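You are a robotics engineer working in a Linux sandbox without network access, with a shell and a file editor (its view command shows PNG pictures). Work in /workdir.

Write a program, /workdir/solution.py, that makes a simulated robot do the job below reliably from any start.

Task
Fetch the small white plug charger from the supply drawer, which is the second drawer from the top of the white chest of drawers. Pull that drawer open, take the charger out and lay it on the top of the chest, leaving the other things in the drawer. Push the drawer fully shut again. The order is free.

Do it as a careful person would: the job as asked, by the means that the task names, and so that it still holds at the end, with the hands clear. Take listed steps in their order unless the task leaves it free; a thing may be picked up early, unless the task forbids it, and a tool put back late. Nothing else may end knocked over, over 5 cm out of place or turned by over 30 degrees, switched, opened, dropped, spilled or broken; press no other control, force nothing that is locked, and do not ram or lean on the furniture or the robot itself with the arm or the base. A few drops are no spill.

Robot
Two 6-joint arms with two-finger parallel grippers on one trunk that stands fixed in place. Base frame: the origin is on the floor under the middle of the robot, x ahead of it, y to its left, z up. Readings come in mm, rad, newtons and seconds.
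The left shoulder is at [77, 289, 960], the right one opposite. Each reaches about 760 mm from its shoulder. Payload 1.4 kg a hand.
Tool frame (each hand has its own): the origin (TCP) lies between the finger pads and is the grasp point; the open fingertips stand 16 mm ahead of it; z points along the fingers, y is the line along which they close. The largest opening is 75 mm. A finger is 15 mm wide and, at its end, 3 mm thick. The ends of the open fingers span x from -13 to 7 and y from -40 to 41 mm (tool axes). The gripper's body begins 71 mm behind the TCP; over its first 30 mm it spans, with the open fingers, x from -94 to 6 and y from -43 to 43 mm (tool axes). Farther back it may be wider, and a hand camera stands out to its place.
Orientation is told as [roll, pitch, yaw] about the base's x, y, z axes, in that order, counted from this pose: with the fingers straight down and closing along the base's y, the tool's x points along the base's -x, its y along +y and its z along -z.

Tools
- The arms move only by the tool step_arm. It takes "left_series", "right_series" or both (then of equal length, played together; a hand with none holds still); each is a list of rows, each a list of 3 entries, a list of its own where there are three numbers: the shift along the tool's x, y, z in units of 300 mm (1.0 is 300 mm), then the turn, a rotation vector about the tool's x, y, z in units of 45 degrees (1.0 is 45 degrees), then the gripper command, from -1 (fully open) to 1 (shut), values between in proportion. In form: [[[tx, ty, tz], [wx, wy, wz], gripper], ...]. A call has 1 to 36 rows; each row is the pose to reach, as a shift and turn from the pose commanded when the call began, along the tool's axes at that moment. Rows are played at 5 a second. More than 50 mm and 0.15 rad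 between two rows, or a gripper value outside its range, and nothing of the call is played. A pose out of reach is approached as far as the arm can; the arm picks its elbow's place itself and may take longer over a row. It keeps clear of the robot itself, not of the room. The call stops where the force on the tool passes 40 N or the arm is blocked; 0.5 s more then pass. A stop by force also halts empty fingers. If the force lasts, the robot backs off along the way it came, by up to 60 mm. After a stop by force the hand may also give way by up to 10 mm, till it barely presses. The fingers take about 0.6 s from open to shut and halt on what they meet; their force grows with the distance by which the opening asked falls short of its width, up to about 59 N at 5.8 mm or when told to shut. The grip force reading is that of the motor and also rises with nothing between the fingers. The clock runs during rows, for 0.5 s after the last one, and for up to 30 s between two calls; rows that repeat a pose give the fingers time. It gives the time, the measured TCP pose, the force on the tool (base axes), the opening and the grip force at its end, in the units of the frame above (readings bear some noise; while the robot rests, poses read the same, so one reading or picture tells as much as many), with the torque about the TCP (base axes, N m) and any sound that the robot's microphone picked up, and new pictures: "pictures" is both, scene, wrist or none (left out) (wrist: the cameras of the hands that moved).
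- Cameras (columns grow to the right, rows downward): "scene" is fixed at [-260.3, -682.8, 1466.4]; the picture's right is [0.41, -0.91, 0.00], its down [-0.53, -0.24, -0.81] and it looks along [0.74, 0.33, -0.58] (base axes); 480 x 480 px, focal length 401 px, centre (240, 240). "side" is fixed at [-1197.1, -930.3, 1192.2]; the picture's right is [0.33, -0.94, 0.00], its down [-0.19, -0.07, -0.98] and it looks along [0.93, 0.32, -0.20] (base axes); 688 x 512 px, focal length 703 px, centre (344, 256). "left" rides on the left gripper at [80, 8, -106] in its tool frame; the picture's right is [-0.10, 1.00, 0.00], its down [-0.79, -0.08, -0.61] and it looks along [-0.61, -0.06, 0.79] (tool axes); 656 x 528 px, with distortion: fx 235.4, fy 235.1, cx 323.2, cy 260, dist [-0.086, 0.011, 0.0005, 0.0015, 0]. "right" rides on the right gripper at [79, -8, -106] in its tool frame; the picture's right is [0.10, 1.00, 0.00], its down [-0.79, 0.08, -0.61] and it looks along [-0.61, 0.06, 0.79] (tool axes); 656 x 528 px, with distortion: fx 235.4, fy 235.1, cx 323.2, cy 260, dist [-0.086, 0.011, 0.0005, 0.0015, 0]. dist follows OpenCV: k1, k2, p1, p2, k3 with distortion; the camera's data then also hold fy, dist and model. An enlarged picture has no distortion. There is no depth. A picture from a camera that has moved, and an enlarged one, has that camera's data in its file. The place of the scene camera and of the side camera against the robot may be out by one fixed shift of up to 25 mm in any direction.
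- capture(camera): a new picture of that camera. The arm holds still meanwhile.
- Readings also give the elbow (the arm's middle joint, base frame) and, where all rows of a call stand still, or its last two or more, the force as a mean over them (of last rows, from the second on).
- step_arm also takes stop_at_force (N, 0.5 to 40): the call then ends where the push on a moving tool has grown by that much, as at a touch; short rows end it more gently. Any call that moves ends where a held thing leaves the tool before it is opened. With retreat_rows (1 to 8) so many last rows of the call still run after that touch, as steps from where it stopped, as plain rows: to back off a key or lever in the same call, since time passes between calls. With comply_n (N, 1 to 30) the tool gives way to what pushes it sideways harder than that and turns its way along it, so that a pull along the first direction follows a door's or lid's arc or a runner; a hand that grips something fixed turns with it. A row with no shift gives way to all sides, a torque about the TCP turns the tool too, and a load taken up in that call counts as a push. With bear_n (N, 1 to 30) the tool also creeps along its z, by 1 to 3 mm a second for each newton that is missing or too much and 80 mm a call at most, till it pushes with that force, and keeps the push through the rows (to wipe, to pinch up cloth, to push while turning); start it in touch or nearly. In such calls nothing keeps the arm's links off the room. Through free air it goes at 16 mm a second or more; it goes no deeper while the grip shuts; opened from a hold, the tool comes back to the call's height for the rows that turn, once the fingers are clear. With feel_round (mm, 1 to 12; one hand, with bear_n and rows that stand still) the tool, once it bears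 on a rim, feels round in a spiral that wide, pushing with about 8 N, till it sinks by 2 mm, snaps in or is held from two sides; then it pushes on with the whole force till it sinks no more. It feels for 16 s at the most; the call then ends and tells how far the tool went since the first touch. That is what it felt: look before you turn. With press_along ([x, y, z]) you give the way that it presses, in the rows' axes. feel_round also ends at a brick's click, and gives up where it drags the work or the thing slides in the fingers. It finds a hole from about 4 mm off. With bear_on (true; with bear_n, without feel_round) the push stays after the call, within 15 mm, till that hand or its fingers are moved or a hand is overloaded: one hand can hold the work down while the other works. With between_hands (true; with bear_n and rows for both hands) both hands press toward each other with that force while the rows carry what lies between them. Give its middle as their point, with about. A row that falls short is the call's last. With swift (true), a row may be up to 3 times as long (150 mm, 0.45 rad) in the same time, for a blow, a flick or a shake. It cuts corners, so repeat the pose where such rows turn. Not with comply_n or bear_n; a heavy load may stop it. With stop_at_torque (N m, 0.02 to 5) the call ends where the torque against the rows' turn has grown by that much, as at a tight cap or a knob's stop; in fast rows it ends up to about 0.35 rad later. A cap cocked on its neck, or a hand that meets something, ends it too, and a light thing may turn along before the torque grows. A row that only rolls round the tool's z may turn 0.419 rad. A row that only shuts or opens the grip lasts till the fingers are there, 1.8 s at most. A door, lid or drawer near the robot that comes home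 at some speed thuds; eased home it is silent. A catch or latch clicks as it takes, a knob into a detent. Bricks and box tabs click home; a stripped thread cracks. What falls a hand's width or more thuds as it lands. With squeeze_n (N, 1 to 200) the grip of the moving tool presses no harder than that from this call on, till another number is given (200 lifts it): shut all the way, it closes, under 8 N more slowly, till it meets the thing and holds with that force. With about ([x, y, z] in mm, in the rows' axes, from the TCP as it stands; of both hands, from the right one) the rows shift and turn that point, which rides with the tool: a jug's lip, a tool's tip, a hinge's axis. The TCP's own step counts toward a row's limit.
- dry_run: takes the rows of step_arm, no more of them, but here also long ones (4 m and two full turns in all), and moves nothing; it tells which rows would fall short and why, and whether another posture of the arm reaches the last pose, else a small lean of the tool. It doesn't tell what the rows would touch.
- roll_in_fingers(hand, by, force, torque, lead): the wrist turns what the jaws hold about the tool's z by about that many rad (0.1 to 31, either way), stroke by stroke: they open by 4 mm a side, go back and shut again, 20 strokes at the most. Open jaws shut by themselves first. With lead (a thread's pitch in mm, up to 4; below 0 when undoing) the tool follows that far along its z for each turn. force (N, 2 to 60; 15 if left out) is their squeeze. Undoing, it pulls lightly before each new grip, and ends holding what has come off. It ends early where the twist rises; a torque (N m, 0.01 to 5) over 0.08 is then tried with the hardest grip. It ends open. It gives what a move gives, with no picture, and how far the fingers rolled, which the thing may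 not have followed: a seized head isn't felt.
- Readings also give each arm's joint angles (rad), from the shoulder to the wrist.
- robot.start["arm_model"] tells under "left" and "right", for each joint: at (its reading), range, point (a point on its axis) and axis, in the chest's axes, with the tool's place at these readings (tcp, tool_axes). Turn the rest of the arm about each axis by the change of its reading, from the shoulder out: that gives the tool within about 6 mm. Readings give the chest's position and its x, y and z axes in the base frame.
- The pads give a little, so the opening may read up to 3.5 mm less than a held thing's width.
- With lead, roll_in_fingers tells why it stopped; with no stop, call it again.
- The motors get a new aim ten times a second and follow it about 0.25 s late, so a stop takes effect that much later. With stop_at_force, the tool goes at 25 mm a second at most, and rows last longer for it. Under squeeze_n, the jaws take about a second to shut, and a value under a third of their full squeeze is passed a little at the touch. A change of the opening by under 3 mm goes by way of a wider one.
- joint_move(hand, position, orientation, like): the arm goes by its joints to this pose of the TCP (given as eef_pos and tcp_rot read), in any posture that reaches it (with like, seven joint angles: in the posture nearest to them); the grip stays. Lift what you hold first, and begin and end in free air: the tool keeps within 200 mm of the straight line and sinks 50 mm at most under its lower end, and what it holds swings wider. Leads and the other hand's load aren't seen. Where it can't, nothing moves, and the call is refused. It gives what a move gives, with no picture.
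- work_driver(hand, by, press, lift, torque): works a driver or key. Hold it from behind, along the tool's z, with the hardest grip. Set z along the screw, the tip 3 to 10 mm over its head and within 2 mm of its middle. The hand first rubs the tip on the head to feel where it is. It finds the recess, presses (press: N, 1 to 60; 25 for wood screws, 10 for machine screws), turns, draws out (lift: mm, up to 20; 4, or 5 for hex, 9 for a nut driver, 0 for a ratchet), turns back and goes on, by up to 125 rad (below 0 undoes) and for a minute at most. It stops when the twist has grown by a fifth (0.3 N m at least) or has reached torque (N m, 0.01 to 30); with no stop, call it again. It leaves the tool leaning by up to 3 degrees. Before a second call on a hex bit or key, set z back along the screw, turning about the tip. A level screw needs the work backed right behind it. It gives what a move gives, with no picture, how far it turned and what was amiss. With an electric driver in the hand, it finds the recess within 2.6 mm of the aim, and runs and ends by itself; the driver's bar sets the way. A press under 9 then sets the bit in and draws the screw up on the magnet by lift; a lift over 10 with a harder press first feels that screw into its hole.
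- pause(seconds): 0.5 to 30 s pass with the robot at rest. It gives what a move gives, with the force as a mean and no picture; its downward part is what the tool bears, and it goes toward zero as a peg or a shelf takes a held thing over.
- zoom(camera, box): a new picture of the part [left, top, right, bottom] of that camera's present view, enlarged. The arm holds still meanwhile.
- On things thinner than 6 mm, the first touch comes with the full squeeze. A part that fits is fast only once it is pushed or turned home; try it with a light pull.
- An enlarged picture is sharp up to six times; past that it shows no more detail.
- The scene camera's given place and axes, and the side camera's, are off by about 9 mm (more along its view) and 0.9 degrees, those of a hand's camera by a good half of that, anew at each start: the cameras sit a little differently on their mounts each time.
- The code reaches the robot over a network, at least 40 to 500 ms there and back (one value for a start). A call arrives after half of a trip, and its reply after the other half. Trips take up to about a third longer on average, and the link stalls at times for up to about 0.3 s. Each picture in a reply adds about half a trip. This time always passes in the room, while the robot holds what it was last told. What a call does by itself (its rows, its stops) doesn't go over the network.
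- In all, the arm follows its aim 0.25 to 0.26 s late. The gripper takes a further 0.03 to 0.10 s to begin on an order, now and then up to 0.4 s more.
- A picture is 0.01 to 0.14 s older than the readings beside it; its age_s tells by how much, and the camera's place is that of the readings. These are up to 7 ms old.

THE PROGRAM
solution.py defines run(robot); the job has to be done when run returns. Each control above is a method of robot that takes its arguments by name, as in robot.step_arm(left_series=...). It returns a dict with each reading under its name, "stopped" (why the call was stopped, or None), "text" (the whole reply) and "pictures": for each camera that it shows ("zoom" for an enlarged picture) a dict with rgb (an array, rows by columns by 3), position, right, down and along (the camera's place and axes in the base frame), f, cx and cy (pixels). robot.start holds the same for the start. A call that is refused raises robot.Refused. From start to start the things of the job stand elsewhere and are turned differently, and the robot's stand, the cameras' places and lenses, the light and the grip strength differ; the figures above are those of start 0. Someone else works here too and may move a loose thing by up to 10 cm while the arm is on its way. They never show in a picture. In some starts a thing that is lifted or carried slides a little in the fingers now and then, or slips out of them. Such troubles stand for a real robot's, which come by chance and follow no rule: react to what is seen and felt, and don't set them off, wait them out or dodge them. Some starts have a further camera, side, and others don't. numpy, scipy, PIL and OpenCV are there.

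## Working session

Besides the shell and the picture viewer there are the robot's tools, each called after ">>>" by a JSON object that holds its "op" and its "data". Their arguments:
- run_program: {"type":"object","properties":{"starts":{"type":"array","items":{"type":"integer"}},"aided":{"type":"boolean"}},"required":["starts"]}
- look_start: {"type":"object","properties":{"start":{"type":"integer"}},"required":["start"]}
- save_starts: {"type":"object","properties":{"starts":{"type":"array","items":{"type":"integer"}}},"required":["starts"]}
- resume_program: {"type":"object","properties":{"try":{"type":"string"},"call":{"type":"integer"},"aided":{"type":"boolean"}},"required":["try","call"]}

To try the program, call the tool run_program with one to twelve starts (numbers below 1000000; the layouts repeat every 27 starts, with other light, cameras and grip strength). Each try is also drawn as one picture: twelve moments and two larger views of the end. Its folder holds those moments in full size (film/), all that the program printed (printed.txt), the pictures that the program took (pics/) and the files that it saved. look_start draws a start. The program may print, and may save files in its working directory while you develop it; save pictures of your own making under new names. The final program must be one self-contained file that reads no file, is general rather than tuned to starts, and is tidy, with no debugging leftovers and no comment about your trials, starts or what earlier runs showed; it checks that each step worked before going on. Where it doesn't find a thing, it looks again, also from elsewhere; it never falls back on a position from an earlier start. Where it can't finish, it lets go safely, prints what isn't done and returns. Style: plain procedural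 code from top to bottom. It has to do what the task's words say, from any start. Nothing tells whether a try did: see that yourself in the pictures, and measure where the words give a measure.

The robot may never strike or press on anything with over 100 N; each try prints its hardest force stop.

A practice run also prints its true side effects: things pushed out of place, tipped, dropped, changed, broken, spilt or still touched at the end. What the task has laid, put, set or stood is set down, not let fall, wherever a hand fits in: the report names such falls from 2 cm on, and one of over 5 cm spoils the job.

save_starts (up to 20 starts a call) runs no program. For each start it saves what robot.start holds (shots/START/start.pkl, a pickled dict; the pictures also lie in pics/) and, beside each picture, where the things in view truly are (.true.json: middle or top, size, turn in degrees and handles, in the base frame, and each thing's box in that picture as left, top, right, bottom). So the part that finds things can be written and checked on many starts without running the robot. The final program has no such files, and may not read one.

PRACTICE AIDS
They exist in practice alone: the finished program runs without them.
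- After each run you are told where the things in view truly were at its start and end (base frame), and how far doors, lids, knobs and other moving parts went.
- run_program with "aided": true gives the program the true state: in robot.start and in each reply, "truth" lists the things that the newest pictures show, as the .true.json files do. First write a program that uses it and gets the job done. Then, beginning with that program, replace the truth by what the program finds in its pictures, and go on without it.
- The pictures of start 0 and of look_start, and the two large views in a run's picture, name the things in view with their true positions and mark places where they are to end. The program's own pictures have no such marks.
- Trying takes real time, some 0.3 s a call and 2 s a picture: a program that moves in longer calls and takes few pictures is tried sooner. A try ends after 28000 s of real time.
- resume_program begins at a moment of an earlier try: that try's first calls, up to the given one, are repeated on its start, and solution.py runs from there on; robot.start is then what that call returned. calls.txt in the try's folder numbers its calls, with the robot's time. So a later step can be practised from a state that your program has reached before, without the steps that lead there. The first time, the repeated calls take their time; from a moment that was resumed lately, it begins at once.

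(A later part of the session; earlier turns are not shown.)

```bash
cd /workdir/dev; cat head.py p_kin.py p_chest.py
```

```text
import numpy as np, cv2
from scipy import ndimage as ndi
from scipy.optimize import least_squares
from scipy.spatial.transform import Rotation as Rot
# ---------------------------------------------------------------- the robot (mm, rad)

HANDS = ("left", "right")
ARM_BASE = {"left": np.array([60.0, 300.0, 960.0]), "right": np.array([60.0, -300.0, 960.0])}
SHOULDER_OUT, UPPER_ARM, FOREARM, FOREARM_BEND, WRIST_LINK = 20.0, 264.0, 252.2, 0.2402, 74.0
WRIST_TO_TCP = np.array([44.0, 0.0, 166.3])
JOINT_LOW = np.array([-2.3, -1.536, 0.30, -1.536, -1.536, -2.059])
JOINT_HIGH = np.array([2.3, 2.059, 3.054, 1.536, 1.536, 2.059])
FINGERS_DOWN = np.diag([-1.0, 1.0, -1.0])
OPENING = 75.0
BEAM = np.array([[-75.0, -440.0, 797.0], [166.0, 440.0, 872.0]])
COLUMN_RADIUS, MAST_RADIUS = 88.0, 32.0
UP = np.array([0.0, 0.0, 1.0])
NO_SLACK = (0, 0, 0, 0, 0, 0)
OFFSET_SPREAD = np.radians([0.7, 0.8, 1.3, 3.0, 2.5, 3.0])


def unit(v):
    return v / np.maximum(np.linalg.norm(v, axis=-1, keepdims=True), 1e-12)


def turn(axis, angle):
    """Rotation matrices about the x, y or z axis."""
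    angle = np.asarray(angle, float)
    vectors = angle.reshape(-1, 1) * np.eye(3)["xyz".index(axis)]
    return Rot.from_rotvec(vectors).as_matrix().reshape(angle.shape + (3, 3))


def pose(position, axes):
    """4 x 4 poses from positions and axes, broadcast against each other."""
    position, axes = np.asarray(position, float), np.asarray(axes, float)
    result = np.zeros(np.broadcast_shapes(position.shape[:-1], axes.shape[:-2]) + (4, 4))
    result[..., :3, :3], result[..., :3, 3], result[..., 3, 3] = axes, position, 1.0
    return result


def shifted(poses, shift):
    return pose(poses[..., :3, 3] + shift, poses[..., :3, :3])


def apply(frame, points):
    return np.asarray(points, float) @ frame[:3, :3].T + frame[:3, 3]


def between(a, b, shares):
    """Poses on the straight way from a to b."""
    shares = np.asarray(shares, float)[:, None]
    spin = Rot.from_matrix(a[:3, :3].T @ b[:3, :3]).as_rotvec()
    return pose(a[:3, 3] + shares * (b[:3, 3] - a[:3, 3]), a[:3, :3] @ Rot.from_rotvec(shares * spin).as_matrix())


def apart(a, b):
    """Distance and angle between two poses."""
    return np.linalg.norm(a[:3, 3] - b[:3, 3]), Rot.from_matrix(a[:3, :3].T @ b[:3, :3]).magnitude()


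def joints_for(hand, poses):
    """Elbow-up joint angles for tool poses, and how much farther the arm could stretch."""
    axes = poses[..., :3, :3]
    wrist = poses[..., :3, 3] - axes @ WRIST_TO_TCP - ARM_BASE[hand]
    heading = np.arctan2(wrist[..., 1], wrist[..., 0])
    local = turn("z", -heading) @ axes
    pitch = np.arctan2(local[..., 0, 2], local[..., 2, 2]) % (2 * np.pi)
    out = np.hypot(wrist[..., 0], wrist[..., 1]) - SHOULDER_OUT - WRIST_LINK * np.sin(pitch)
    up = wrist[..., 2] - WRIST_LINK * np.cos(pitch)
    span = np.hypot(out, up)
    bend = np.arccos(np.clip((span ** 2 - UPPER_ARM ** 2 - FOREARM ** 2) / (2 * UPPER_ARM * FOREARM), -1, 1))
    shoulder = np.arctan2(out, up) - np.arctan2(FOREARM * np.sin(bend), UPPER_ARM + FOREARM * np.cos(bend))
    elbow = bend + FOREARM_BEND
    joints = np.stack([heading, shoulder, elbow, pitch - shoulder - elbow,
                       -np.arcsin(np.clip(local[..., 1, 2], -1, 1)),
                       np.arctan2(local[..., 1, 0], local[..., 1, 1])], -1)
    return joints, UPPER_ARM + FOREARM - span


def arm_frames(hand, joints):
    """Poses of the upper arm, the forearm, the wrist link and the tool."""
    q = np.moveaxis(np.asarray(joints, float), -1, 0)
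    heading = turn("z", q[0])
    upper = pose(ARM_BASE[hand] + heading[..., 0] * SHOULDER_OUT, heading @ turn("y", q[1]))
    fore = upper @ pose([0, 0, UPPER_ARM], turn("y", q[2]))
    wrist = fore @ pose(FOREARM * np.array([-np.sin(FOREARM_BEND), 0, np.cos(FOREARM_BEND)]), turn("y", q[3]))
    tool = wrist @ pose([0, 0, WRIST_LINK], turn("x", q[4]) @ turn("z", q[5])) @ pose(WRIST_TO_TCP, np.eye(3))
    return upper, fore, wrist, tool


def arm_balls(hand, joints, gap):
    """Balls that cover the arm: centres, radii and parts (0 upper arm ... 3 gripper, 4 fingers, 5 their tips)."""
    g = gap / 2
    parts = [[(0, 0, z, 36) for z in (90, 135, 180, 225)] + [(0, 0, 264, 44)],
             [(-45, 0, 25, 36)] + [(-60, 0, z, 32) for z in (65, 105, 145, 185, 215)],
             [(0, 0, 0, 36), (0, 0, 35, 36), (-40, 0, 70, 37), (-62, 0, 72, 33)],
             [(-44, 0, z, 30) for z in (-110, -135, -160, -185)] + [(93, 0, -124, 23), (55, 0, -130, 8), (20, 0, -130, 8)]
             + [(x, y, -84, 13) for x in (-5, -44, -83) for y in (-31, 0, 31)] + [(-82, 0, -110, 15)],
             [(x, s * (g + y), z, r) for s in (-1, 1) for x, y, z, r in
              ((-3, 14, -64, 11), (-44, 14, -62, 11), (-85, 14, -64, 10), (0, 8, -38, 7), (-50, 7, -38, 7))],
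             [(x, s * (g + y), z, r) for s in (-1, 1) for x, y, z, r in
              ((3, 4, -14, 4), (-32, 4, -14, 4), (4, 2, 13, 3), (-9, 2, 13, 3))]]
    frames = arm_frames(hand, joints)
    centres = []
    for index, balls in enumerate(parts):
        frame = frames[min(index, 3)]
        centres.append(np.array(balls, float)[:, :3] @ np.swapaxes(frame[..., :3, :3], -1, -2) + frame[..., None, :3, 3])
    radii = np.array([ball[3] for balls in parts for ball in balls], float)
    return np.concatenate(centres, -2), radii, np.repeat(np.arange(len(parts)), [len(balls) for balls in parts])


def box_distance(points, box):
    outside = np.maximum(box[0] - points, points - box[1])
    return np.linalg.norm(np.maximum(outside, 0), axis=-1) + np.minimum(outside.max(-1), 0)


def clearance(hand, joints, gap, room, slack=NO_SLACK):
    """Least distance of the arm from the room and from the robot itself; slack is added to it part by part."""
    centres, radii, part = arm_balls(hand, joints, gap)
    free = box_distance(centres, BEAM)
    post = np.where(centres[..., 2] < BEAM[0, 2], COLUMN_RADIUS, MAST_RADIUS)
    free = np.minimum(free, np.hypot(centres[..., 0], centres[..., 1]) - post)
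    in_chest = apply(np.linalg.inv(room["chest"]), centres)
    for box in room["boxes"]:
        free = np.minimum(free, box_distance(in_chest, box) + np.array(slack)[part])
    if len(room["other arm"]):
        others = room["other arm"]
        squares = (centres ** 2).sum(-1)[..., None] - 2 * centres @ others[:, :3].T + (others[:, :3] ** 2).sum(-1)
        free = np.minimum(free, (np.sqrt(np.maximum(squares, 0)) - others[:, 3]).min(-1) - 15)
    own = [(centres[..., i:i + 1, :], radii[i]) for i in np.flatnonzero(part == 0)[:3]]
    for centre, radius in own + [(ARM_BASE[hand] - [0, 0, z], 45) for z in (0, 55)]:
        free = np.where(part >= 3, np.minimum(free, np.linalg.norm(centres - centre, axis=-1) - radius), free)
    return (free - radii).min(-1)


def joint_margin(joints):
    return np.minimum(joints - JOINT_LOW, JOINT_HIGH - joints).min(-1)


def ease(hand, poses, gap, room, slack=NO_SLACK):
    """How much room tool poses leave, in mm: the least of clearance, spare reach and spare joint travel."""
    joints, spare = joints_for(hand, poses.reshape(-1, 4, 4))
    result = np.minimum(spare, joint_margin(joints - room["offsets"]) * 160)
    possible = np.flatnonzero(result > 0)
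    for chunk in np.array_split(possible, len(possible) // 2000 + 1) if len(possible) else []:
        result[chunk] = np.minimum(result[chunk], clearance(hand, joints[chunk], gap, room, slack))
    return result.reshape(poses.shape[:-2])


def find_path(hand, start, goal, gap, room):
    """Joint angles along a short clear way from start to goal, with a detour if need be; None if there is none."""
    shares = np.linspace(0, 1, 15)[:, None]
    random = np.random.default_rng(1)
    spread = random.uniform(0.05, 0.7, (1500, 1)) * [0.7, 1, 1, 1, 0.6, 0.6]
    vias = (start + goal) / 2 + np.vstack([np.zeros(6), random.normal(size=(1500, 6)) * spread])
    vias = vias[(joint_margin(vias - room["offsets"]) > 0.08) | (np.arange(len(vias)) == 0)]
    vias = vias[clearance(hand, vias, gap, room) > 5]
    paths = np.concatenate([start + shares * (vias[:, None] - start),
                            vias[:, None] + shares[1:] * (goal - vias[:, None])], 1)
    steps = np.linalg.norm(np.diff(arm_frames(hand, paths)[3][..., :3, 3], axis=1), axis=-1)
    order = np.argsort(steps.sum(1) + 100 * np.abs(np.diff(paths, axis=1)).max(-1).sum(1))
    at_start, at_goal = clearance(hand, np.array([start, goal]), gap, room)
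    best, best_lack = None, -20.0
    for chunk in np.array_split(order, len(order) // 40 + 1) if len(order) else []:
        gone = np.c_[np.zeros(len(chunk)), steps[chunk].cumsum(1)]
        wanted = np.minimum(35, np.minimum(at_start + 0.25 * gone, at_goal + 0.25 * (gone[:, -1:] - gone)) - 1)
        free = clearance(hand, paths[chunk], gap, room)
        lack = np.where(free < np.minimum(wanted, 8), -99, free - wanted).min(1)
        if lack.max() >= 0:
            return paths[chunk[np.argmax(lack >= 0)]]
        if lack.max() > best_lack + 2:
            best, best_lack = paths[chunk[lack.argmax()]], lack.max()
    return best
# ---------------------------------------------------------------- the furniture (mm)
# Chest frame: origin on the floor under the middle of the drawer fronts,
# x along the fronts, y out of them, z up.

HALF_WIDTH, CHEST_DEPTH, TOP_HEIGHT, TOP_UNDERSIDE, TOP_OVERHANG = 436.0, 432.0, 820.0, 795.0, 8.0
SEAM_HEIGHTS = (634.0, 458.0, 268.0)
KNOB_HEIGHTS, KNOB_OFFSET, KNOB_OUT, KNOB_RADIUS = (715.0, 547.0, 366.0, 172.0), 227.0, 24.0, 16.0
DRAWER_TRAVEL, DRAWER_FLOOR, FRONT_THICKNESS, DRAWER_HALF_WIDTH, DRAWER_DEPTH = 343.0, 493.0, 20.0, 370.0, 370.0
CHARGER = np.array([45.0, 36.0, 24.0])


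def chest_boxes(opening, things=None):
    """Boxes that the arms keep out of, with the supply drawer out by the given distance."""
    w, far, front = HALF_WIDTH + 8, 2000.0, opening - FRONT_THICKNESS
    low, high = SEAM_HEIGHTS[1], SEAM_HEIGHTS[0]
    boxes = [[(-w, -CHEST_DEPTH, high), (w, 0, TOP_HEIGHT)], [(-w, -CHEST_DEPTH, 0), (w, 0, low)],
             [(-w, -CHEST_DEPTH, TOP_UNDERSIDE), (w, TOP_OVERHANG, TOP_HEIGHT)],
             [(-w, front, low), (w, opening, high)], [(-w, -CHEST_DEPTH, low), (w, front, DRAWER_FLOOR)],
             [(-w, -CHEST_DEPTH, low), (-DRAWER_HALF_WIDTH, front, high)],
             [(DRAWER_HALF_WIDTH, -CHEST_DEPTH, low), (w, front, high)],
             [(-w, -CHEST_DEPTH, low), (w, opening - DRAWER_DEPTH, high)],
             [(w + 40, -far, 0), (far, far, far)], [(-far, -far, 0), (far, -CHEST_DEPTH, far)]]
    for x in (-KNOB_OFFSET, KNOB_OFFSET):
        for row, z in enumerate(KNOB_HEIGHTS[:3]):
            y = opening if row == 1 else 0.0
            boxes.append([(x - 15, y, z - 15), (x + 15, y + KNOB_OUT + 7, z + 15)])
    if things is None:
        things = [[(-w, -CHEST_DEPTH, TOP_HEIGHT), (w, -60, TOP_HEIGHT + 230)]]
    return np.array(boxes + list(things), float)
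```

```bash
cd /workdir/dev; cat p_vis.py p_move.py
```

```text
# ---------------------------------------------------------------- pictures

FINGER_TIPS = np.array([[6.0, -39.0, 15.0], [6.0, 39.0, 15.0]])


def to_pixels(picture, points):
    """Pixels of points given in the camera's own frame."""
    depth = np.maximum(points[..., 2], 1e-3)
    x, y = np.clip(points[..., 0] / depth, -3, 3), np.clip(points[..., 1] / depth, -3, 3)
    if "dist" in picture:
        k1, k2, p1, p2, k3 = picture["dist"]
        r2 = x * x + y * y
        gain = 1 + r2 * (k1 + r2 * (k2 + r2 * k3))
        x, y = x * gain + 2 * p1 * x * y + p2 * (r2 + 2 * x * x), y * gain + p1 * (r2 + 2 * y * y) + 2 * p2 * x * y
    return np.stack([x * picture["f"] + picture["cx"], y * picture.get("fy", picture["f"]) + picture["cy"]], -1)


def to_rays(picture, pixels):
    """Unit rays through pixels, in the camera's own frame."""
    pixels = np.asarray(pixels, float).reshape(-1, 2)
    focal = np.array([picture["f"], picture.get("fy", picture["f"])])
    rays = np.c_[(pixels - [picture["cx"], picture["cy"]]) / focal, np.ones(len(pixels))]
    for _ in range(12):
        rays[:, :2] += (pixels - to_pixels(picture, rays)) / focal
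    return unit(rays)


def project(picture, camera, points):
    return to_pixels(picture, apply(np.linalg.inv(camera), points))


def camera_pose(picture):
    axes = Rot.from_matrix(np.array([picture["right"], picture["down"], picture["along"]]).T).as_matrix()
    return pose(picture["position"], axes)


def sample(image, pixels, outside=0.0):
    return ndi.map_coordinates(image, [pixels[..., 1], pixels[..., 0]], order=1, cval=outside)


def brightness(picture):
    return np.log(picture["rgb"].astype(np.float32).mean(2) + 8)


def pale_area(light, keep_off):
    """1 where the picture is pale and at least keep_off pixels from the dark robot, else 0."""
    dark = ndi.binary_opening(light < np.percentile(light, 70) - 0.62, iterations=3)
    return (ndi.distance_transform_edt(~dark) > keep_off).astype(np.float32)


def camera_mount(picture, tool):
    """The hand camera's pose in the tool frame, shifted to agree with where the open fingertips show."""
    mount = np.linalg.inv(tool) @ camera_pose(picture)
    light = ndi.gaussian_filter(brightness(picture), 0.7)
    tips = []
    for u, v in project(picture, mount, FINGER_TIPS).round().astype(int):
        patch = cv2.resize(light[v - 32:v + 48, u - 30:u + 30], None, fx=4, fy=4, interpolation=cv2.INTER_CUBIC)
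        dark, pale = np.exp(np.percentile(patch[-80:], 15)), np.exp(np.percentile(patch[:160], 40))
        labels = ndi.label(ndi.binary_opening(np.exp(patch) < 0.6 * dark + 0.4 * pale, iterations=3))[0]
        if pale < 1.5 * dark or not labels[-1].any():
            return None
        rows, columns = np.nonzero(labels == np.bincount(labels[-1][labels[-1] > 0]).argmax())
        end = rows < rows.min() + 8
        tips.append([u - 30 + (columns[end].mean() - 1.5) / 4, v - 32 + (rows.min() - 2) / 4])
    fit = least_squares(lambda shift: (project(picture, shifted(mount, shift), FINGER_TIPS) - tips).ravel(), np.zeros(3))
    if np.abs(fit.fun).max() > 2.5 or np.linalg.norm(fit.x) > 25:
        return None
    return shifted(mount, fit.x)


def dark_lines(picture):
    """Thin dark straight lines on a pale ground, each as the rays through its points."""
    light = brightness(picture)
    xx, yy, xy = (ndi.gaussian_filter(light, 1.2, order=order) for order in ((0, 2), (2, 0), (1, 1)))
    strength = (xx + yy) / 2 + np.hypot((xx - yy) / 2, xy)
    v, u = np.nonzero(strength > 0.008)
    angle = np.arctan2(2 * xy, xx - yy)[v, u] / 2
    points, across = np.c_[u, v].astype(float), np.c_[np.cos(angle), np.sin(angle)]
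    before, peak, after = (sample(strength, points + k * across) for k in (-1, 0, 1))
    smooth = ndi.gaussian_filter(light, 0.8)
    ground = np.minimum(sample(smooth, points - 4.5 * across), sample(smooth, points + 4.5 * across))
    keep = (peak >= before) & (peak > after) & (ground > smooth[v, u] + 0.03) & (ground > np.percentile(light, 70) - 0.7)
    points += across * (0.5 * (before - after) / np.minimum(before - 2 * peak + after, -1e-9))[:, None]
    marked = np.zeros(light.shape, bool)
    marked[v[keep], u[keep]] = True
    labels = ndi.label(ndi.binary_dilation(marked, np.ones((3, 3))), np.ones((3, 3)))[0][v[keep], u[keep]]
    rays, lines, random = to_rays(picture, points[keep]), [], np.random.default_rng(0)
    for label in np.flatnonzero(np.bincount(labels) >= 25):
        chain = rays[labels == label]
        pairs = random.choice(len(chain), (40, 2))
        pairs = pairs[pairs[:, 0] != pairs[:, 1]]
        straight = np.abs(chain @ unit(np.cross(chain[pairs[:, 0]], chain[pairs[:, 1]])).T) < 1.0 / picture["f"]
        chain = chain[straight[:, straight.sum(0).argmax()]]
        if len(chain) >= 25:
            lines.append(chain)
    return sorted(lines, key=len, reverse=True)


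def seam_guesses(picture, camera, lines):
    """Poses of the camera against the drawer fronts that put dark lines on the seams; x is left open."""
    heights = np.array(SEAM_HEIGHTS + (TOP_UNDERSIDE,))
    lines = [line @ camera[:3, :3].T for line in lines]
    planes = [np.linalg.svd(line, full_matrices=False)[2][2] for line in lines]
    middles, guesses, tried = unit(np.array([line.mean(0) for line in lines]).reshape(-1, 3)), [], []
    for i in range(min(len(lines), 7)):
        for j in range(i):
            along = np.cross(planes[i], planes[j])
            if np.linalg.norm(along) < 0.08 or abs(unit(along)[2]) > 0.17:
                continue
            along = unit(along) * -np.sign(np.cross(UP, along) @ middles[i])
            if any(along @ other > 0.9998 for other in tried):
                continue
            tried.append(along)
            out = unit(np.cross(UP, along))
            axes = np.array([along, out, np.cross(along, out)])
            level = [k for k, line in enumerate(lines) if middles[k] @ out < 0
                     and np.std(line @ unit(np.cross(along, middles[k]))) < 1.5 / picture["f"]]
            if len(level) < 2:
                continue
            seen = np.arctan2(middles[level] @ axes[2], -middles[level] @ out)
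            distance, tilt = np.meshgrid(np.geomspace(70, 1300, 260), np.radians(np.arange(-10, 10.1, 0.25)))
            score, expected = 0.0, np.arctan2(heights - camera[2, 3], distance[..., None]) - tilt[..., None]
            for seam, weight in enumerate((1.0, 1.0, 0.8, 0.5)):
                match = np.exp(-((expected[..., seam, None] - seen) / 0.014) ** 2)
                score = score + weight * np.sqrt(match @ np.array([len(lines[k]) for k in level]))
            score = score * np.exp(-(tilt / 0.3) ** 2)
            peaks = np.flatnonzero((score == ndi.maximum_filter(score, 25)) & (score > 10))
            guesses += [(score.flat[k], pose([0, distance.flat[k], camera[2, 3]],
                                             turn("x", -tilt.flat[k]) @ axes @ camera[:3, :3])) for k in peaks]
    return [guess for _, guess in sorted(guesses, key=lambda item: -item[0])[:5]]


def seam_misses(view, rays, heights):
    """Angles by which rays pass the seams at the given heights; the one under the top stands out a little."""
    out = np.where(heights == TOP_UNDERSIDE, TOP_OVERHANG, 0.0)
    planes = unit(np.c_[np.zeros(len(rays)), view[2, 3] - heights, out - view[1, 3]])
    return (rays @ view[:3, :3].T * planes).sum(1)


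def seam_points(picture, view, lines, tolerance):
    """The rays of the lines that lie on seams, and their seams' heights."""
    found = [(line[::3], np.full(len(line[::3]), height)) for line in lines for height in SEAM_HEIGHTS + (TOP_UNDERSIDE,)
             if np.abs(seam_misses(view, line, np.full(len(line), height))).max() < tolerance / picture["f"]
             and (line @ view[1, :3]).max() < 0]
    return np.vstack([np.zeros((0, 3))] + [f[0] for f in found]), np.concatenate([[]] + [f[1] for f in found])


def seam_misfit(view, rays, heights):
    return seam_misses(view, rays, heights) * np.where(heights == TOP_UNDERSIDE, 15, 70)


def settle_view(camera, view, rays, heights):
    """The camera's pose in the chest frame that best fits the seams and the arm's reading."""
    def moved(x):
        return pose(view[:3, 3] + [0, x[0], x[1]], Rot.from_rotvec(x[2:] / 300).as_matrix() @ view[:3, :3])

    def misfit(x):
        trial = moved(x)
        return np.r_[seam_misfit(trial, rays, heights), (trial[2, 3] - camera[2, 3]) / 6,
                     (trial[2, :3] - camera[2, :3]) / 0.06]

    return moved(least_squares(misfit, np.zeros(5), loss="soft_l1").x)


def roughness(light):
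    return np.minimum(ndi.gaussian_gradient_magnitude(light, 1.0) / 0.03, 1)


def slide_to_knobs(picture, view, rays, texture, pale):
    """The view slid along the fronts until the knobs' places show texture, and how clearly they do."""
    x = np.arange(-1500.0, 1500.0, 3.0)
    disc = np.array([(a, 0, b) for a in range(-12, 13, 6) for b in range(-12, 13, 6) if a * a + b * b < 200], float)
    evidence = 0.0
    for height in KNOB_HEIGHTS:
        places = np.c_[view[0, 3] + x, np.full(len(x), KNOB_OUT - 3), np.full(len(x), height)]
        pixels = project(picture, view, places[:, None] + disc)
        rough = sample(texture, pixels).mean(1)
        beside = np.maximum(np.roll(rough, 15), np.roll(rough, -15))
        evidence = evidence + (rough - 0.6 * beside - 0.15) * sample(pale, pixels).min(1)
    step = int(round(KNOB_OFFSET / 3))
    score = np.roll(evidence, step) + np.roll(evidence, -step)
    directions = rays @ view[:3, :3].T
    on_front = -directions[:, 0] * view[1, 3] / directions[:, 1]
    score -= 8 * (np.abs(on_front - x[:, None]) > HALF_WIDTH + 25).mean(1)
    return shifted(view, [-view[0, 3] - x[score.argmax()], 0, 0]), score.max()


def view_of_fronts(picture, camera):
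    """What a picture shows of the shut drawer fronts: the camera's pose in the chest frame, seams and knobs."""
    lines, light = dark_lines(picture), brightness(picture)
    texture, pale = roughness(light), pale_area(light, 3)
    best = None
    for view in seam_guesses(picture, camera, lines):
        for tolerance in (7.0, 3.0):
            rays, heights = seam_points(picture, view, lines, tolerance)
            if len(set(heights)) >= 2:
                view = settle_view(camera, view, rays, heights)
        if len(set(heights)) < 2 or abs(view[2, 3] - camera[2, 3]) > 45:
            continue
        view, knob_score = slide_to_knobs(picture, view, rays, texture, pale)
        score = knob_score * np.sqrt(len(rays))
        if knob_score > 0.5 and (best is None or score > best["score"]):
            best = {"view": view, "rays": rays, "heights": heights, "score": score}
    if best is not None:
        knobs = np.array([[x, KNOB_OUT, z] for x in (-KNOB_OFFSET, KNOB_OFFSET) for z in KNOB_HEIGHTS])
        best["knobs"] = knobs[sample(pale, project(picture, best["view"], knobs)) > 0.5]
        best["knob rays"] = unit(apply(np.linalg.inv(best["view"]), best["knobs"]))
    return best


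def find_knob(picture, view, expected):
    """The middle of a knob near where it is expected (chest frame), from its round rim and its glints; or None."""
    light = brightness(picture)
    texture, pale, light = roughness(light), pale_area(light, 2), ndi.gaussian_filter(light, 0.7)
    steps = np.arange(-62.0, 62.1, 1.0)
    grid = expected + np.stack(np.meshgrid(steps, [0.0], steps, indexing="ij"), -1)[:, 0]
    pixels = project(picture, view, grid)
    free, flat = sample(pale, pixels), sample(light, pixels)
    rough = sample(texture, pixels) * free
    along_x, along_z = np.gradient(flat)
    x, z = np.meshgrid(np.arange(-28, 29), np.arange(-28, 29), indexing="ij")
    radius, angle = np.hypot(x, z), np.arctan2(z, x)

    def mean_over(image, region):
        return cv2.filter2D(image, -1, region / region.sum())

    rim = 0.0
    for direction in np.arange(0, np.pi, np.pi / 12):
        slope = np.minimum(np.abs(along_x * np.cos(direction) + along_z * np.sin(direction)) / 0.035, 1) * free
        rim = rim + mean_over(slope, (np.abs(radius - KNOB_RADIUS) < 1.3) & (np.abs(np.sin(angle - direction)) < 0.14)) / 12
    score = rim + 0.5 * mean_over(rough, radius < KNOB_RADIUS + 1) - 0.5 * mean_over(rough, (radius > 22) & (radius < 28))
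    score = np.where(np.linalg.norm(grid - expected, axis=-1) < 38, score, 0)
    DEBUG.update(knob_score=score.max())
    return grid[np.unravel_index(score.argmax(), score.shape)] if score.max() > 0.3 else None
DEBUG={}
# ---------------------------------------------------------------- moving


def read_pose(job, hand):
    """The tool's pose as the motors tell it."""
    reading = job["reading"]
    return pose(reading[hand + "_eef_pos"], Rot.from_euler("xyz", reading[hand + "_tcp_rot"]).as_matrix() @ FINGERS_DOWN)


def with_offsets(hand, poses, offsets):
    return arm_frames(hand, joints_for(hand, poses)[0] + offsets)[3]


def tool_pose(job, hand):
    """The tool's pose, corrected for the joint offsets that the pictures have shown."""
    return with_offsets(hand, read_pose(job, hand), job["offsets"][hand])


def other(hand):
    return HANDS[1 - HANDS.index(hand)]


def room_for(job, hand, opening=None):
    joints = joints_for(other(hand), tool_pose(job, other(hand)))[0]
    centres, radii, _ = arm_balls(other(hand), joints, OPENING)
    return {"chest": job["chest"], "other arm": np.c_[centres, radii], "offsets": job["offsets"][hand],
            "boxes": chest_boxes(job["opening"] if opening is None else opening)}


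def play(job, hand, poses, **options):
    """One call of step_arm through the given poses, with the opening that is set for the hand."""
    steps = np.linalg.inv(read_pose(job, hand)) @ with_offsets(hand, np.asarray(poses), -job["offsets"][hand])
    turns = Rot.from_matrix(steps[:, :3, :3]).as_rotvec() / (np.pi / 4)
    grip = 1 - 2 * job["gap"][hand] / OPENING
    rows = [[list(map(float, shift / 300)), list(map(float, spin)), grip] for shift, spin in zip(steps[:, :3, 3], turns)]
    job["reading"] = job["robot"].step_arm(**{hand + "_series": rows}, **options)
    LOG(job,hand,poses)
    return job["reading"]["stopped"]


def follow(job, hand, waypoints, step=35.0, **options):
    """Move through the waypoints, starting and ending gently. Returns why it was stopped, if it was."""
    waypoints = [tool_pose(job, hand)] + list(waypoints)
    legs = [apart(a, b) for a, b in zip(waypoints, waypoints[1:])]
    marks = np.r_[0, np.cumsum([max(length / step, angle / 0.11, 1e-6) for length, angle in legs])]
    count = int(np.ceil(marks[-1])) + (2 if marks[-1] > 1 else 0)
    pace = np.minimum(np.minimum(np.arange(1, count + 1), np.arange(count, 0, -1)) / 3, 1)
    places = np.interp(pace.cumsum() / pace.sum() * marks[-1], marks, np.arange(len(marks)))
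    index = np.minimum(places.astype(int), len(legs) - 1)
    poses = np.array([between(waypoints[i], waypoints[i + 1], [place - i])[0] for i, place in zip(index, places)])
    for part in np.array_split(poses, (len(poses) - 1) // 26 + 1):
        distance, angle = apart(tool_pose(job, hand), part[0])
        if distance > 42 or angle > 0.13:
            part = np.concatenate([between(tool_pose(job, hand), part[0], [0.34, 0.67]), part])
        stopped = play(job, hand, part, **options)
        if stopped or "out of reach" in job["reading"]["text"]:
            return stopped or "out of reach"
    return None


def travel(job, hand, target):
    """Bring the tool to the target along a clear way. True if it got there."""
    for _ in range(3):
        start, goal = joints_for(hand, np.array([tool_pose(job, hand), target]))[0]
        path = find_path(hand, start, goal, job["gap"][hand], room_for(job, hand))
        if path is None:
            return False
        follow(job, hand, arm_frames(hand, path[1:])[3])
        distance, angle = apart(tool_pose(job, hand), target)
        if distance < 20 and angle < 0.07:
            return True
    return False


def settle(job, hand, target, tolerance=3.0):
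    """Work against the joints' friction until the tool is at a nearby target."""
    for _ in range(4):
        distance, angle = apart(tool_pose(job, hand), target)
        if distance < tolerance and angle < 0.03 or follow(job, hand, [target], step=15):
            break


def set_fingers(job, hand, gap, **options):
    job["gap"][hand] = gap
    play(job, hand, [tool_pose(job, hand)] * 4, **options)
    return job["reading"][hand + "_finger_gap"]


def park(job, hand):
    """Fold the arm up over its base, turned away from the other arm as far as there is room."""
    outward = 1 if hand == "left" else -1
    joints = np.array([[outward * heading, -0.4, 1.95, 1.3, 0, 0] for heading in np.arange(0.6, -0.9, -0.15)])
    free = np.minimum(clearance(hand, joints, OPENING, room_for(job, hand)), 45)
    target = arm_frames(hand, joints[free.argmax()])[3]
    return apart(tool_pose(job, hand), target)[0] < 40 or travel(job, hand, target)


def take_picture(job, hand):
    return job["robot"].capture(camera=hand)["pictures"][hand]
```

```bash
cd /workdir/dev; cat p_find.py dbg.py e5.py tu.py show.py
```

```text
# ---------------------------------------------------------------- finding the chest


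def camera_now(job, hand):
    return tool_pose(job, hand) @ job["mount"][hand]


def in_chest(job, poses):
    return np.linalg.inv(job["chest"]) @ poses


def note_mount(job, hand, picture):
    """Refine the camera's place on the hand from a picture, while the fingers are wide open."""
    mount = camera_mount(picture, read_pose(job, hand)) if job["reading"][hand + "_finger_gap"] > OPENING - 1 else None
    if mount is not None:
        job["mount shifts"][hand].append(mount[:3, 3])
        job["mount"][hand] = pose(np.median(job["mount shifts"][hand], 0), mount[:3, :3])


def fit_chest_and_offsets(job):
    """The chest's place and both arms' joint offsets that best explain all views of the fronts so far."""
    def unpack(x):
        return pose([x[0], x[1], 0], turn("z", x[2] / 500)), dict(zip(HANDS, x[3:].reshape(2, 6) / 500))

    def misfit(x):
        chest, offsets = unpack(x)
        terms = [offsets[hand] / OFFSET_SPREAD for hand in HANDS]
        for seen in job["views"]:
            hand = seen["hand"]
            tool = arm_frames(hand, seen["joints"] + offsets[hand])[3]
            view = np.linalg.inv(chest) @ tool @ job["mount"][hand]
            rays = seen["knob rays"] @ view[:3, :3].T
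            beside = view[0, 3] + rays[:, 0] * (KNOB_OUT - view[1, 3]) / rays[:, 1] - seen["knobs"][:, 0]
            terms += [seam_misfit(view, seen["rays"], seen["heights"]) * np.sqrt(50 / len(seen["rays"])),
                      beside / 4 / np.sqrt(max(len(beside), 1)), (tool[:3, 3] - seen["read place"]) / 15]
        return np.concatenate(terms)

    chest = job["chest"]
    start = np.r_[chest[:2, 3], 500 * np.arctan2(chest[1, 0], chest[0, 0]), 500 * np.ravel(list(job["offsets"].values()))]
    job["chest"], job["offsets"] = unpack(least_squares(misfit, start, loss="soft_l1", max_nfev=40).x)


def look_at_fronts(job, hand, picture=None, least_score=12):
    """Take in one view of the shut fronts. True if they were recognised where they should be."""
    picture = picture or take_picture(job, hand)
    note_mount(job, hand, picture)
    camera = camera_now(job, hand)
    seen = view_of_fronts(picture, camera)
    SAVE(job,hand,picture,'front')
    if seen is None or seen["score"] < least_score:
        return False
    chest = camera @ np.linalg.inv(seen["view"])
    level = turn("z", np.arctan2(chest[1, 0], chest[0, 0]))
    if job["chest"] is None:
        job["chest"] = pose((camera[:3, 3] - level @ seen["view"][:3, 3]) * [1, 1, 0], level)
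    distance, angle = apart(in_chest(job, camera), seen["view"])
    if distance > 70 or angle > 0.2:
        return False
    read = read_pose(job, hand)
    job["views"].append(dict(seen, hand=hand, joints=joints_for(hand, read)[0], **{"read place": read[:3, 3]}))
    fit_chest_and_offsets(job)
    return True


def find_chest(job):
    """Recognise the chest in the hand cameras, from other postures if the first pictures don't do."""
    for hand in HANDS:
        look_at_fronts(job, hand, job["reading"]["pictures"].get(hand), least_score=30)
    for hand in HANDS:
        for heading, pitch in ((-0.7, 0.4), (0.0, 0.4), (0.7, 0.4)):
            if job["chest"] is None:
                place = ARM_BASE[hand] * [1, 0.5, 1] + [220, 0, 60]
                follow(job, hand, [pose(place, turn("z", heading) @ turn("y", -pitch) @ FINGERS_DOWN)])
                look_at_fronts(job, hand, least_score=30)
    return job["chest"] is not None


def facing(heading, pitch):
    """Tool axes in the chest frame: fingers down, pitched toward the chest, then turned about the vertical."""
    return turn("z", np.asarray(heading) - np.pi / 2) @ turn("y", -np.asarray(pitch)) @ FINGERS_DOWN


def survey(job, hand):
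    """Look at the fronts from the space that the hand will work in, to learn its joint offsets there."""
    x, y, heading = np.meshgrid(np.arange(-200, 300, 30), np.arange(120, 330, 30), np.arange(-0.9, 0.91, 0.15))
    learnt = 0
    for height, pitch in ((720, 0.7), (540, 0.25)):
        poses = job["chest"] @ pose(np.stack([x, y, np.full(x.shape, height)], -1), facing(heading, pitch))
        merit = np.minimum(ease(hand, poses, OPENING, room_for(job, hand)), 45)
        merit = np.where(merit > 20, merit - 12 * np.abs(heading) - np.hypot(x - 60, y - 200) / 12, -np.inf)
        if np.isfinite(merit.max()) and travel(job, hand, poses[np.unravel_index(merit.argmax(), merit.shape)]):
            learnt += look_at_fronts(job, hand)
    return learnt


# ---------------------------------------------------------------- the drawer

KNOB_SLACK = (0, 0, 0, 4, 13, 99)
KNOB_STANDOFF = 55.0


def knob_pose(side, opening, around, lean):
    """Grip on a knob of the supply drawer (chest frame): leaning from its axis, at 'around' = 0 from above."""
    axes = turn("y", around) @ turn("x", lean) @ np.array([[0, 1, 0], [0, 0, -1], [-1, 0, 0.0]])
    knob = np.stack(np.broadcast_arrays(side * KNOB_OFFSET, np.asarray(opening) + KNOB_OUT, KNOB_HEIGHTS[1]), -1)
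    return pose(knob + 5 * turn("y", around) @ -UP, axes)


def plan_pull(job, hand):
    """The grip on a knob with which this hand draws the drawer out farthest, and with the most room."""
    arounds, leans = np.radians(np.arange(-90, 91, 10)), np.radians(np.arange(10, 47, 3))
    openings = np.linspace(job["opening"], DRAWER_TRAVEL, 9)
    best = None
    for side in (-1, 1):
        table = np.array([ease(hand, job["chest"] @ knob_pose(side, opening, arounds[:, None], leans), OPENING,
                               room_for(job, hand, opening), KNOB_SLACK) for opening in openings])
        standoff = job["chest"] @ knob_pose(side, job["opening"] + KNOB_STANDOFF, arounds[:, None], leans)
        table[0] = np.minimum(table[0], ease(hand, standoff, OPENING, room_for(job, hand)))
        for count in range(2, len(openings) + 1):
            for first in np.flatnonzero(leans < np.radians(35)):
                for last in range(first, min(first + 7, len(leans))):
                    index = np.linspace(first, last, count).round().astype(int)
                    room = table[np.arange(count), :, index].min(0)
                    merit = 10 * openings[count - 1] + np.minimum(room, 28) - 3 * np.abs(arounds) - 0.5 * (last - first)
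                    merit = np.where(room > 11, merit, -np.inf)
                    if np.isfinite(merit.max()) and (best is None or merit.max() > best["merit"]):
                        best = {"merit": merit.max(), "hand": hand, "side": side, "around": arounds[merit.argmax()],
                                "leans": (leans[first], leans[last]), "to": openings[count - 1],'room':room[merit.argmax()]}
    return best


def grip_knob(job, plan):
    """Line the open fingers up with the knob by sight, bring their tips to the drawer front and shut them."""
    hand, side = plan["hand"], plan["side"]
    grip = knob_pose(side, job["opening"], plan["around"], plan["leans"][0])
    job["gap"][hand] = OPENING
    if not travel(job, hand, job["chest"] @ shifted(grip, [0, KNOB_STANDOFF, 0])):
        return False
    expected = np.array([side * KNOB_OFFSET, job["opening"] + KNOB_OUT, KNOB_HEIGHTS[1]])
    picture = take_picture(job, hand)
    if job["opening"] == 0:
        look_at_fronts(job, hand, picture, least_score=6)
    knob = find_knob(picture, in_chest(job, camera_now(job, hand)), expected)
    SAVE(job,hand,picture,'knob'); NOTE('knob',None if knob is None else knob-expected,DEBUG['knob_score'])
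    if knob is None:
        return False
    grip = shifted(grip, knob - expected)
    settle(job, hand, job["chest"] @ shifted(grip, [0, 28, 0]))
    follow(job, hand, [job["chest"] @ shifted(grip, [0, -6, 0])], step=6, stop_at_force=12)
    SAVE(job,hand,take_picture(job,hand),'atknob')
    return 2 * KNOB_RADIUS - 8 < set_fingers(job, hand, 0.0, squeeze_n=45) < 2 * KNOB_RADIUS + 8


def back_off(job, hand, distance=60.0):
    """Withdraw the hand from the drawer front in the direction that leaves the most room."""
    now = tool_pose(job, hand)
    ways = unit(np.array([[x, y, z] for x in (-0.5, 0, 0.5) for y in (0.3, 0.6, 1) for z in (0, 0.5, 1)]) * 1.0)
    moves = ways[:, None] @ job["chest"][:3, :3].T * distance * np.array([0.5, 1.0])[:, None]
    room = ease(hand, shifted(now, moves), job["gap"][hand], room_for(job, hand), KNOB_SLACK).min(1)
    merit = np.minimum(room, 20) + 8 * ways[:, 1] - 12 * np.abs(ways[:, 0])
    follow(job, hand, [shifted(now, moves[merit.argmax(), 1])], step=15)


def pull(job, plan):
    """Draw the drawer out by the gripped knob, slowly over the last part, and let go. True if the grip held."""
    hand, start, begin = plan["hand"], tool_pose(job, plan["hand"]), job["opening"]
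    outward = job["chest"][:3, 1]
    lean = plan["leans"][1] - plan["leans"][0]
    about = job["chest"][:3, :3] @ turn("y", plan["around"])[:, 0]
    end = pose(start[:3, 3] + outward * (plan["to"] - begin - 22), Rot.from_rotvec(about * lean).as_matrix() @ start[:3, :3])
    follow(job, hand, [end], step=14)
    left = plan["to"] - begin - (tool_pose(job, hand) - start)[:3, 3] @ outward
    follow(job, hand, [shifted(tool_pose(job, hand), outward * np.clip(left + 6, 0, 45))], step=5, stop_at_force=9)
    held = job["reading"][hand + "_finger_gap"] > 2 * KNOB_RADIUS - 9
    job["opening"] = min(begin + (tool_pose(job, hand) - start)[:3, 3] @ outward, DRAWER_TRAVEL)
    SAVE(job,hand,take_picture(job,hand),'pulled')
    set_fingers(job, hand, OPENING)
    back_off(job, hand)
    return held


def open_drawer(job):
    for _ in range(5):
        if job["opening"] > DRAWER_TRAVEL - 15:
            break
        plans = [plan for plan in (plan_pull(job, hand) for hand in HANDS) if plan]
        NOTE('plans',plans)
        if not plans:
            break
        plan = max(plans, key=lambda p: p["merit"])
        hand = plan["hand"]
        park(job, other(hand))
        if grip_knob(job, plan):
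            pull(job, plan)
        else:
            set_fingers(job, hand, OPENING)
            back_off(job, hand)
        NOTE('opening',job['opening'],TRUTH(job,'second white','now'))
        park(job, hand)
import pickle
np.set_printoptions(precision=1,suppress=True,linewidth=190)
def NOTE(*a):
    a=[round(float(x),2) if isinstance(x,(float,np.floating)) else x for x in a]
    with open('log.txt','a') as f: print(*a,file=f)
def LOG(job,hand,poses):
    r=job['reading']; d=np.linalg.inv(poses[-1])@tool_pose(job,hand)
    extra=[l for l in r['text'].split('\n') if not l.startswith(('left','right','chest','time_s'))]
    P=tool_pose(job,hand) if job['chest'] is None else np.linalg.inv(job['chest'])@tool_pose(job,hand)
    NOTE(f"  {hand[0]} t{r['time_s']} n{len(poses)}",P[:3,3],'err',tool_pose(job,hand)[:3,3]-poses[-1][:3,3],round(np.degrees(apart(d,np.eye(4))[1]),1),'F',r[hand+'_wrist_force'],'gap',r[hand+'_finger_gap'],r['stopped'] or '',extra or '')
def keep(name,r): pickle.dump(r,open(name+'.pkl','wb'))
def TRUTH(job,name,key=None):
    for t in job['reading'].get('truth',[]):
        if t['name'].startswith(name): return t[key] if key else t
COUNT=[0]
def SAVE(job,hand,picture,tag,**more):
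    import copy
    COUNT[0]+=1
    j={k:v for k,v in job.items() if k not in('robot','reading')}; j['reading']={k:v for k,v in job['reading'].items() if k!='pictures'}
    keep(f'{COUNT[0]:02d}_{tag}',dict(job=j,hand=hand,picture=picture,**more))
def true_chest(r):
    for t in r.get('truth',[]):
        if t['name'].startswith('second white'):
            R=turn('z',np.pi/4); m=np.mean(t['handles'],0); m[2]=0
            return pose(m-R@[0,KNOB_OUT+t['now'],0],R)
def run(robot):
    job={'robot':robot,'reading':robot.start,'gap':{h:75. for h in HANDS},'opening':0.,'chest':None,'views':[],
         'offsets':{h:np.zeros(6) for h in HANDS},'mount shifts':{h:[] for h in HANDS}}
    job['mount']={h:np.linalg.inv(read_pose(job,h))@camera_pose(robot.start['pictures'][h]) for h in HANDS}
    C=true_chest(robot.start)
    def rep(t):
        D=np.linalg.inv(C)@job['chest']; NOTE(t,'chest err',D[:3,3],np.degrees(np.arctan2(D[1,0],D[0,0])),len(job['views']),*[np.degrees(job['offsets'][h]) for h in HANDS])
    find_chest(job); rep('first')
    for hand in ('right','left'):
        park(job,other(hand)); survey(job,hand); rep(hand); park(job,hand)
    open_drawer(job); rep('open')
    for hand in HANDS:
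        x,y,z,hd,pt=np.meshgrid(np.arange(-200,300,30),np.arange(60,330,30),[680,720,760],np.arange(-0.9,0.91,0.3),[-0.3,-0.15,0,0.15])
        P=pose(np.stack([x,y,z],-1),facing(hd,pt)); e=ease(hand,job['chest']@P,75,room_for(job,hand))
        cam=P@job['mount'][hand]; ray=unit(np.array([30,170,493])-cam[...,:3,3]); loc=np.einsum('...ji,...j->...i',cam[...,:3,:3],ray)
        off=np.arccos(loc@unit(np.array([0,-0.45,1])))
        merit=np.where(e>20,np.minimum(e,35)-60*off+60*-ray[...,2]-10*np.abs(hd),-999)
        if merit.max()>-999 and travel(job,hand,job['chest']@P[np.unravel_index(merit.argmax(),merit.shape)]):
            r=robot.capture(camera=hand); job['reading']['truth']=r.get('truth',[]); SAVE(job,hand,r['pictures'][hand],'inside')
            t=TRUTH(job,'plug')
            if t: NOTE('charger',apply(np.linalg.inv(C),t['centre'])-[0,TRUTH(job,'second white','now'),0],(t['yaw']-45+180)%360-180,t['tilt'])
            park(job,hand)
from lib import *
import pickle,json,glob,time,sys
np.set_printoptions(precision=1,suppress=True,linewidth=190)
def load(f): return pickle.load(open(f,'rb'))
def tool_of(d,h): return pose(d[h+'_eef_pos'],Rot.from_euler('xyz',d[h+'_tcp_rot']).as_matrix()@FINGERS_DOWN)
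def true_chest(s):
    for f in glob.glob(f'/workdir/shots/{s%27}/pics/*.true.json'):
        for t in json.load(open(f))['things']:
            if t['name'].startswith('second white'):
                R=turn('z',np.pi/4); m=np.mean(t['handles'],0); m[2]=0
                return pose(m-R@[0,KNOB_OUT,0],R)
def rv(R): return np.degrees(Rot.from_matrix(R).as_rotvec())
import sys,cv2,numpy as np,pickle
sys.path.insert(0,'/workdir')
from mont import mont
n=int(sys.argv[1]);w=int(sys.argv[2]);ims=[]
for a in sys.argv[3:]:
    if ':' in a:
        f,c=a.split(':');ims.append(pickle.load(open(f,'rb'))['pictures'][c]['rgb'][:,:,::-1].copy())
    else: ims.append(cv2.imread(a))
cv2.imwrite('/workdir/dev/m.png',mont(ims,n,w))
```

```bash
cd /workdir/runs; for s in 008_start0 008_start2 008_start13; do echo == $s; grep -v '^  ' $s/log.txt | cut -c1-330; ls $s | tr '\n' ' '; done; cat ../mont.py
```

```text
== 008_start0
first chest err [-15.6  -7.8   0. ] 1.05 2 [-0.   0.4  0.3  3.2  0.3 -0.4] [ 0.2 -0.1 -0.2 -1.1  1.6 -0.9]
right chest err [ 8.5 -8.3  0. ] 0.66 4 [ 0.1  0.3  0.   3.3 -0.9 -0.9] [ 0.3 -0.4  0.8 -2.9  1.3 -1. ]
left chest err [10.1  4.2  0. ] 2.23 6 [ 2.8  0.8  1.2  2.6 -0.   1. ] [ 2.  -0.5  1.1 -2.9  1.1 -0.8]
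plans [{'merit': np.float64(3454.5689339775545), 'hand': 'left', 'side': 1, 'around': np.float64(0.3490658503988659), 'leans': (np.float64(0.5934119456780721), np.float64(0.6457718232379019)), 'to': np.float64(343.0), 'room': np.float64(26.116131528750728)}, {'merit': np.float64(1727.7659799715195), 'hand': 'right', 'side': 1, '
knob [-4.  0. -2.] 0.97
opening 343.0 338.6
open chest err [11.5  7.8  0. ] 2.86 7 [ 2.7  0.7  1.3  3.2 -0.1  0.4] [ 2.6 -0.5  1.1 -2.9  1.1 -0.8]
charger [  29.  -190.1  505. ] -106.0 0
charger [  29.  -190.1  505. ] -106.0 0
01_front.pkl 02_front.pkl 03_front.pkl 04_front.pkl 05_front.pkl 06_front.pkl 07_front.pkl 08_knob.pkl 09_atknob.pkl 10_pulled.pkl 11_inside.pkl 12_inside.pkl calls.txt film film.png log.txt pics printed.txt solution.py == 008_start2
first chest err [-15.5   3.8   0. ] 0.12 1 [ 0.   0.2  0.3  2.5 -0.3 -0.2] [ 0.  0. -0. -0. -0. -0.]
right chest err [13.1 -8.   0. ] -0.13 3 [ 0.2  0.1  0.   2.3 -1.7 -1.1] [ 0.  -0.3  0.2 -3.6  0.   4.4]
left chest err [9.  0.3 0. ] 0.96 5 [ 1.3  0.4  0.8  1.7 -0.7  0.3] [ 0.8 -0.6  0.8 -3.5 -0.4  4.5]
plans [{'merit': np.float64(2159.0802125342543), 'hand': 'right', 'side': 1, 'around': np.float64(-0.6981317007977318), 'leans': (np.float64(0.5934119456780721), np.float64(0.6981317007977318)), 'to': np.float64(214.375), 'room': np.float64(18.424607636647536)}]
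knob [ 3.  0. -1.] 1.04
opening 174.53 170.5
plans [{'merit': np.float64(3456.9528024488036), 'hand': 'left', 'side': 1, 'around': np.float64(0.3490658503988659), 'leans': (np.float64(0.5934119456780721), np.float64(0.5934119456780721)), 'to': np.float64(343.0), 'room': np.float64(28.378745608519047)}]
knob [-6.  0. -4.] 0.92
opening 343.0 335.4
open chest err [13.7 -0.4  0. ] 0.97 6 [ 1.7  0.4  0.7  1.7 -0.7  0.4] [ 1.  -0.4  1.  -4.1 -0.2  4.1]
charger [ -16.3 -285.9  505. ] 86.0 0
charger [ -16.3 -285.9  505. ] 86.0 0
01_front.pkl 02_front.pkl 03_front.pkl 04_front.pkl 05_front.pkl 06_front.pkl 07_front.pkl 08_knob.pkl 09_atknob.pkl 10_pulled.pkl 11_knob.pkl 12_atknob.pkl 13_pulled.pkl 14_inside.pkl 15_inside.pkl calls.txt film film.png log.txt pics printed.txt solution.py == 008_start13
first chest err [ 12.8 -10.9   0. ] 2.25 1 [ 0.   0.   0.   0.4  0.3 -0. ] [ 0.  0.  0.  0.  0. -0.]
right chest err [5.4 1.6 0. ] 1.81 3 [-0.1  0.1  0.3  0.7  0.5  0.6] [-0.1 -0.1  0.1  0.5 -1.8 -3.3]
left chest err [-1.  -1.4  0. ] 1.06 5 [ 0.2  0.5  1.1 -0.9  0.4  2.3] [-0.8 -0.   0.1  0.4 -1.5 -3.1]
plans [{'merit': np.float64(3010.2905094517564), 'hand': 'right', 'side': 1, 'around': np.float64(0.3490658503988659), 'leans': (np.float64(0.5934119456780721), np.float64(0.7504915783575618)), 'to': np.float64(300.125), 'room': np.float64(11.587707002952854)}]
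knob [-1.  0. -3.] 0.96
opening 296.62 291.5
plans []
open chest err [-5.5  1.3  0. ] 0.6 6 [-0.1  0.5  1.3 -1.   0.5  2.4] [-0.4  0.3  0.5  0.  -1.5 -2.4]
charger [ 161.2 -338.9  505. ] -50.0 0
charger [ 161.2 -338.9  505. ] -50.0 0
01_front.pkl 02_front.pkl 03_front.pkl 04_front.pkl 05_front.pkl 06_front.pkl 07_front.pkl 08_knob.pkl 09_atknob.pkl 10_pulled.pkl 11_inside.pkl 12_inside.pkl calls.txt film film.png log.txt pics printed.txt solution.py import pickle,cv2,numpy as np,sys
def mont(ims,n,w):
    ims=[cv2.resize(i,(w,int(i.shape[0]*w/i.shape[1])),interpolation=cv2.INTER_AREA) for i in ims]
    h=max(i.shape[0] for i in ims)
    ims=[np.pad(i,((0,h-i.shape[0]),(0,0),(0,0))) for i in ims]
    while len(ims)%n: ims.append(np.zeros_like(ims[0]))
    return np.vstack([np.hstack(ims[i:i+n]) for i in range(0,len(ims),n)])
if __name__=='__main__':
  for cam in ['scene','left','right']:
    ims=[]
    for s in range(27):
        d=pickle.load(open(f'shots/{s}/start.pkl','rb'))
        im=d['pictures'][cam]['rgb'][:,:,::-1].copy()
        cv2.putText(im,str(s),(10,40),0,1.3,(0,0,255),3)
        ims.append(im)
    cv2.imwrite(f'm_{cam}.png',mont(ims,6,330))
```

```bash
cd /workdir/runs; cut -c1-170 008_start13/log.txt | grep '^  '
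```

```text
  l t3.3 n10 [ 345.8  531.4 1027.5] err [-1.3 -0.4  2.1] 0.4 F [-0.7, -2.9, 1.9] gap 75.0  
  r t7.0 n14 [100.1 150.  721.7] err [0.1 0.1 1.7] 0.5 F [-0.7, -2.2, 3.0] gap 75.1  
  r t9.9 n8 [ 69.5 209.7 541.7] err [-0.1 -0.5  1.7] 0.5 F [0.3, 1.8, 3.2] gap 75.1  
  r t15.2 n19 [ -88.9  107.4 1018.8] err [ 1.  -2.8 -6.6] 0.7 F [1.1, 0.1, -3.5] gap 75.1  
  l t19.7 n18 [101.1 148.7 724.4] err [ 1.7 -0.2  4.4] 0.5 F [-4.8, 11.6, 4.0] gap 75.0  
  l t22.7 n9 [185.6 262.8 541.6] err [ 2.2 -8.2  1.6] 1.0 F [-3.3, 6.1, 3.8] gap 75.0  
  l t27.9 n20 [ 347.5  526.6 1024.2] err [-0.2 -2.5 -1.2] 0.6 F [0.5, -2.6, 1.0] gap 75.0  
  r t33.9 n23 [229.9  80.5 549.1] err [2.1 4.4 6.8] 0.7 F [-3.4, -3.3, 4.5] gap 75.1  
  r t35.8 n5 [223.8  51.8 539.1] err [-0.2 -0.5 -0.2] 0.6 F [-3.5, -1.7, 4.8] gap 75.1  
  r t38.1 n8 [223.   19.5 539.3] err [-2.   0.1 -0. ] 0.5 F [-7.1, -2.5, 6.1] gap 75.0  
  r t40.8 n4 [223.7  19.5 538.8] err [ 0.6  0.5 -0.5] 0.4 F [-5.1, -0.1, 5.1] gap 33.0  
  r t45.7 n22 [225.7 276.4 536.2] err [ 16.5 -13.5  -2.5] 5.1 F [1.2, -7.0, 2.6] gap 32.8  
  r t48.9 n12 [226.6 316.1 536.8] err [ 4.4 -3.   0.6] 0.5 F [0.8, 6.6, 0.5] gap 32.8 stopped in row 12 (right hand): the force on the tool changed by as much as was aske
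  r t51.6 n4 [226.4 316.6 536.8] err [-0.5  0.2  0. ] 0.1 F [0.2, 0.7, 0.1] gap 74.9  
  r t53.3 n7 [226.1 325.1 578.3] err [  6.1  -6.3 -16. ] 1.2 F [0.4, 3.2, -3.7] gap 74.9  
  r t59.5 n15 [299.9 213.8 928.3] err [-0.8 -0.1  2.4] 0.6 F [1.8, 1.9, 0.4] gap 74.9  
  r t62.8 n14 [ -75.9  105.2 1028.3] err [ 4.4 -0.   2.9] 0.4 F [2.9, 0.3, 1.5] gap 74.9  
  l t67.4 n17 [164.2 270.8 762.8] err [2.3 3.6 2.8] 0.6 F [-3.0, 6.8, 1.7] gap 75.0  
  l t71.7 n17 [ 348.7  522.7 1024.1] err [ 3.2 -4.5 -1.4] 1.0 F [-1.0, -1.3, -0.3] gap 75.0  
  r t75.8 n11 [ 36.5 149.7 761.4] err [-2.2 -2.7  1.4] 0.5 F [-1.0, -0.8, 2.0] gap 74.9  
  r t79.0 n11 [ -73.8  109.2 1021.7] err [ 3.   4.3 -3.7] 1.1 F [0.8, 0.8, -1.4] gap 74.9  
```

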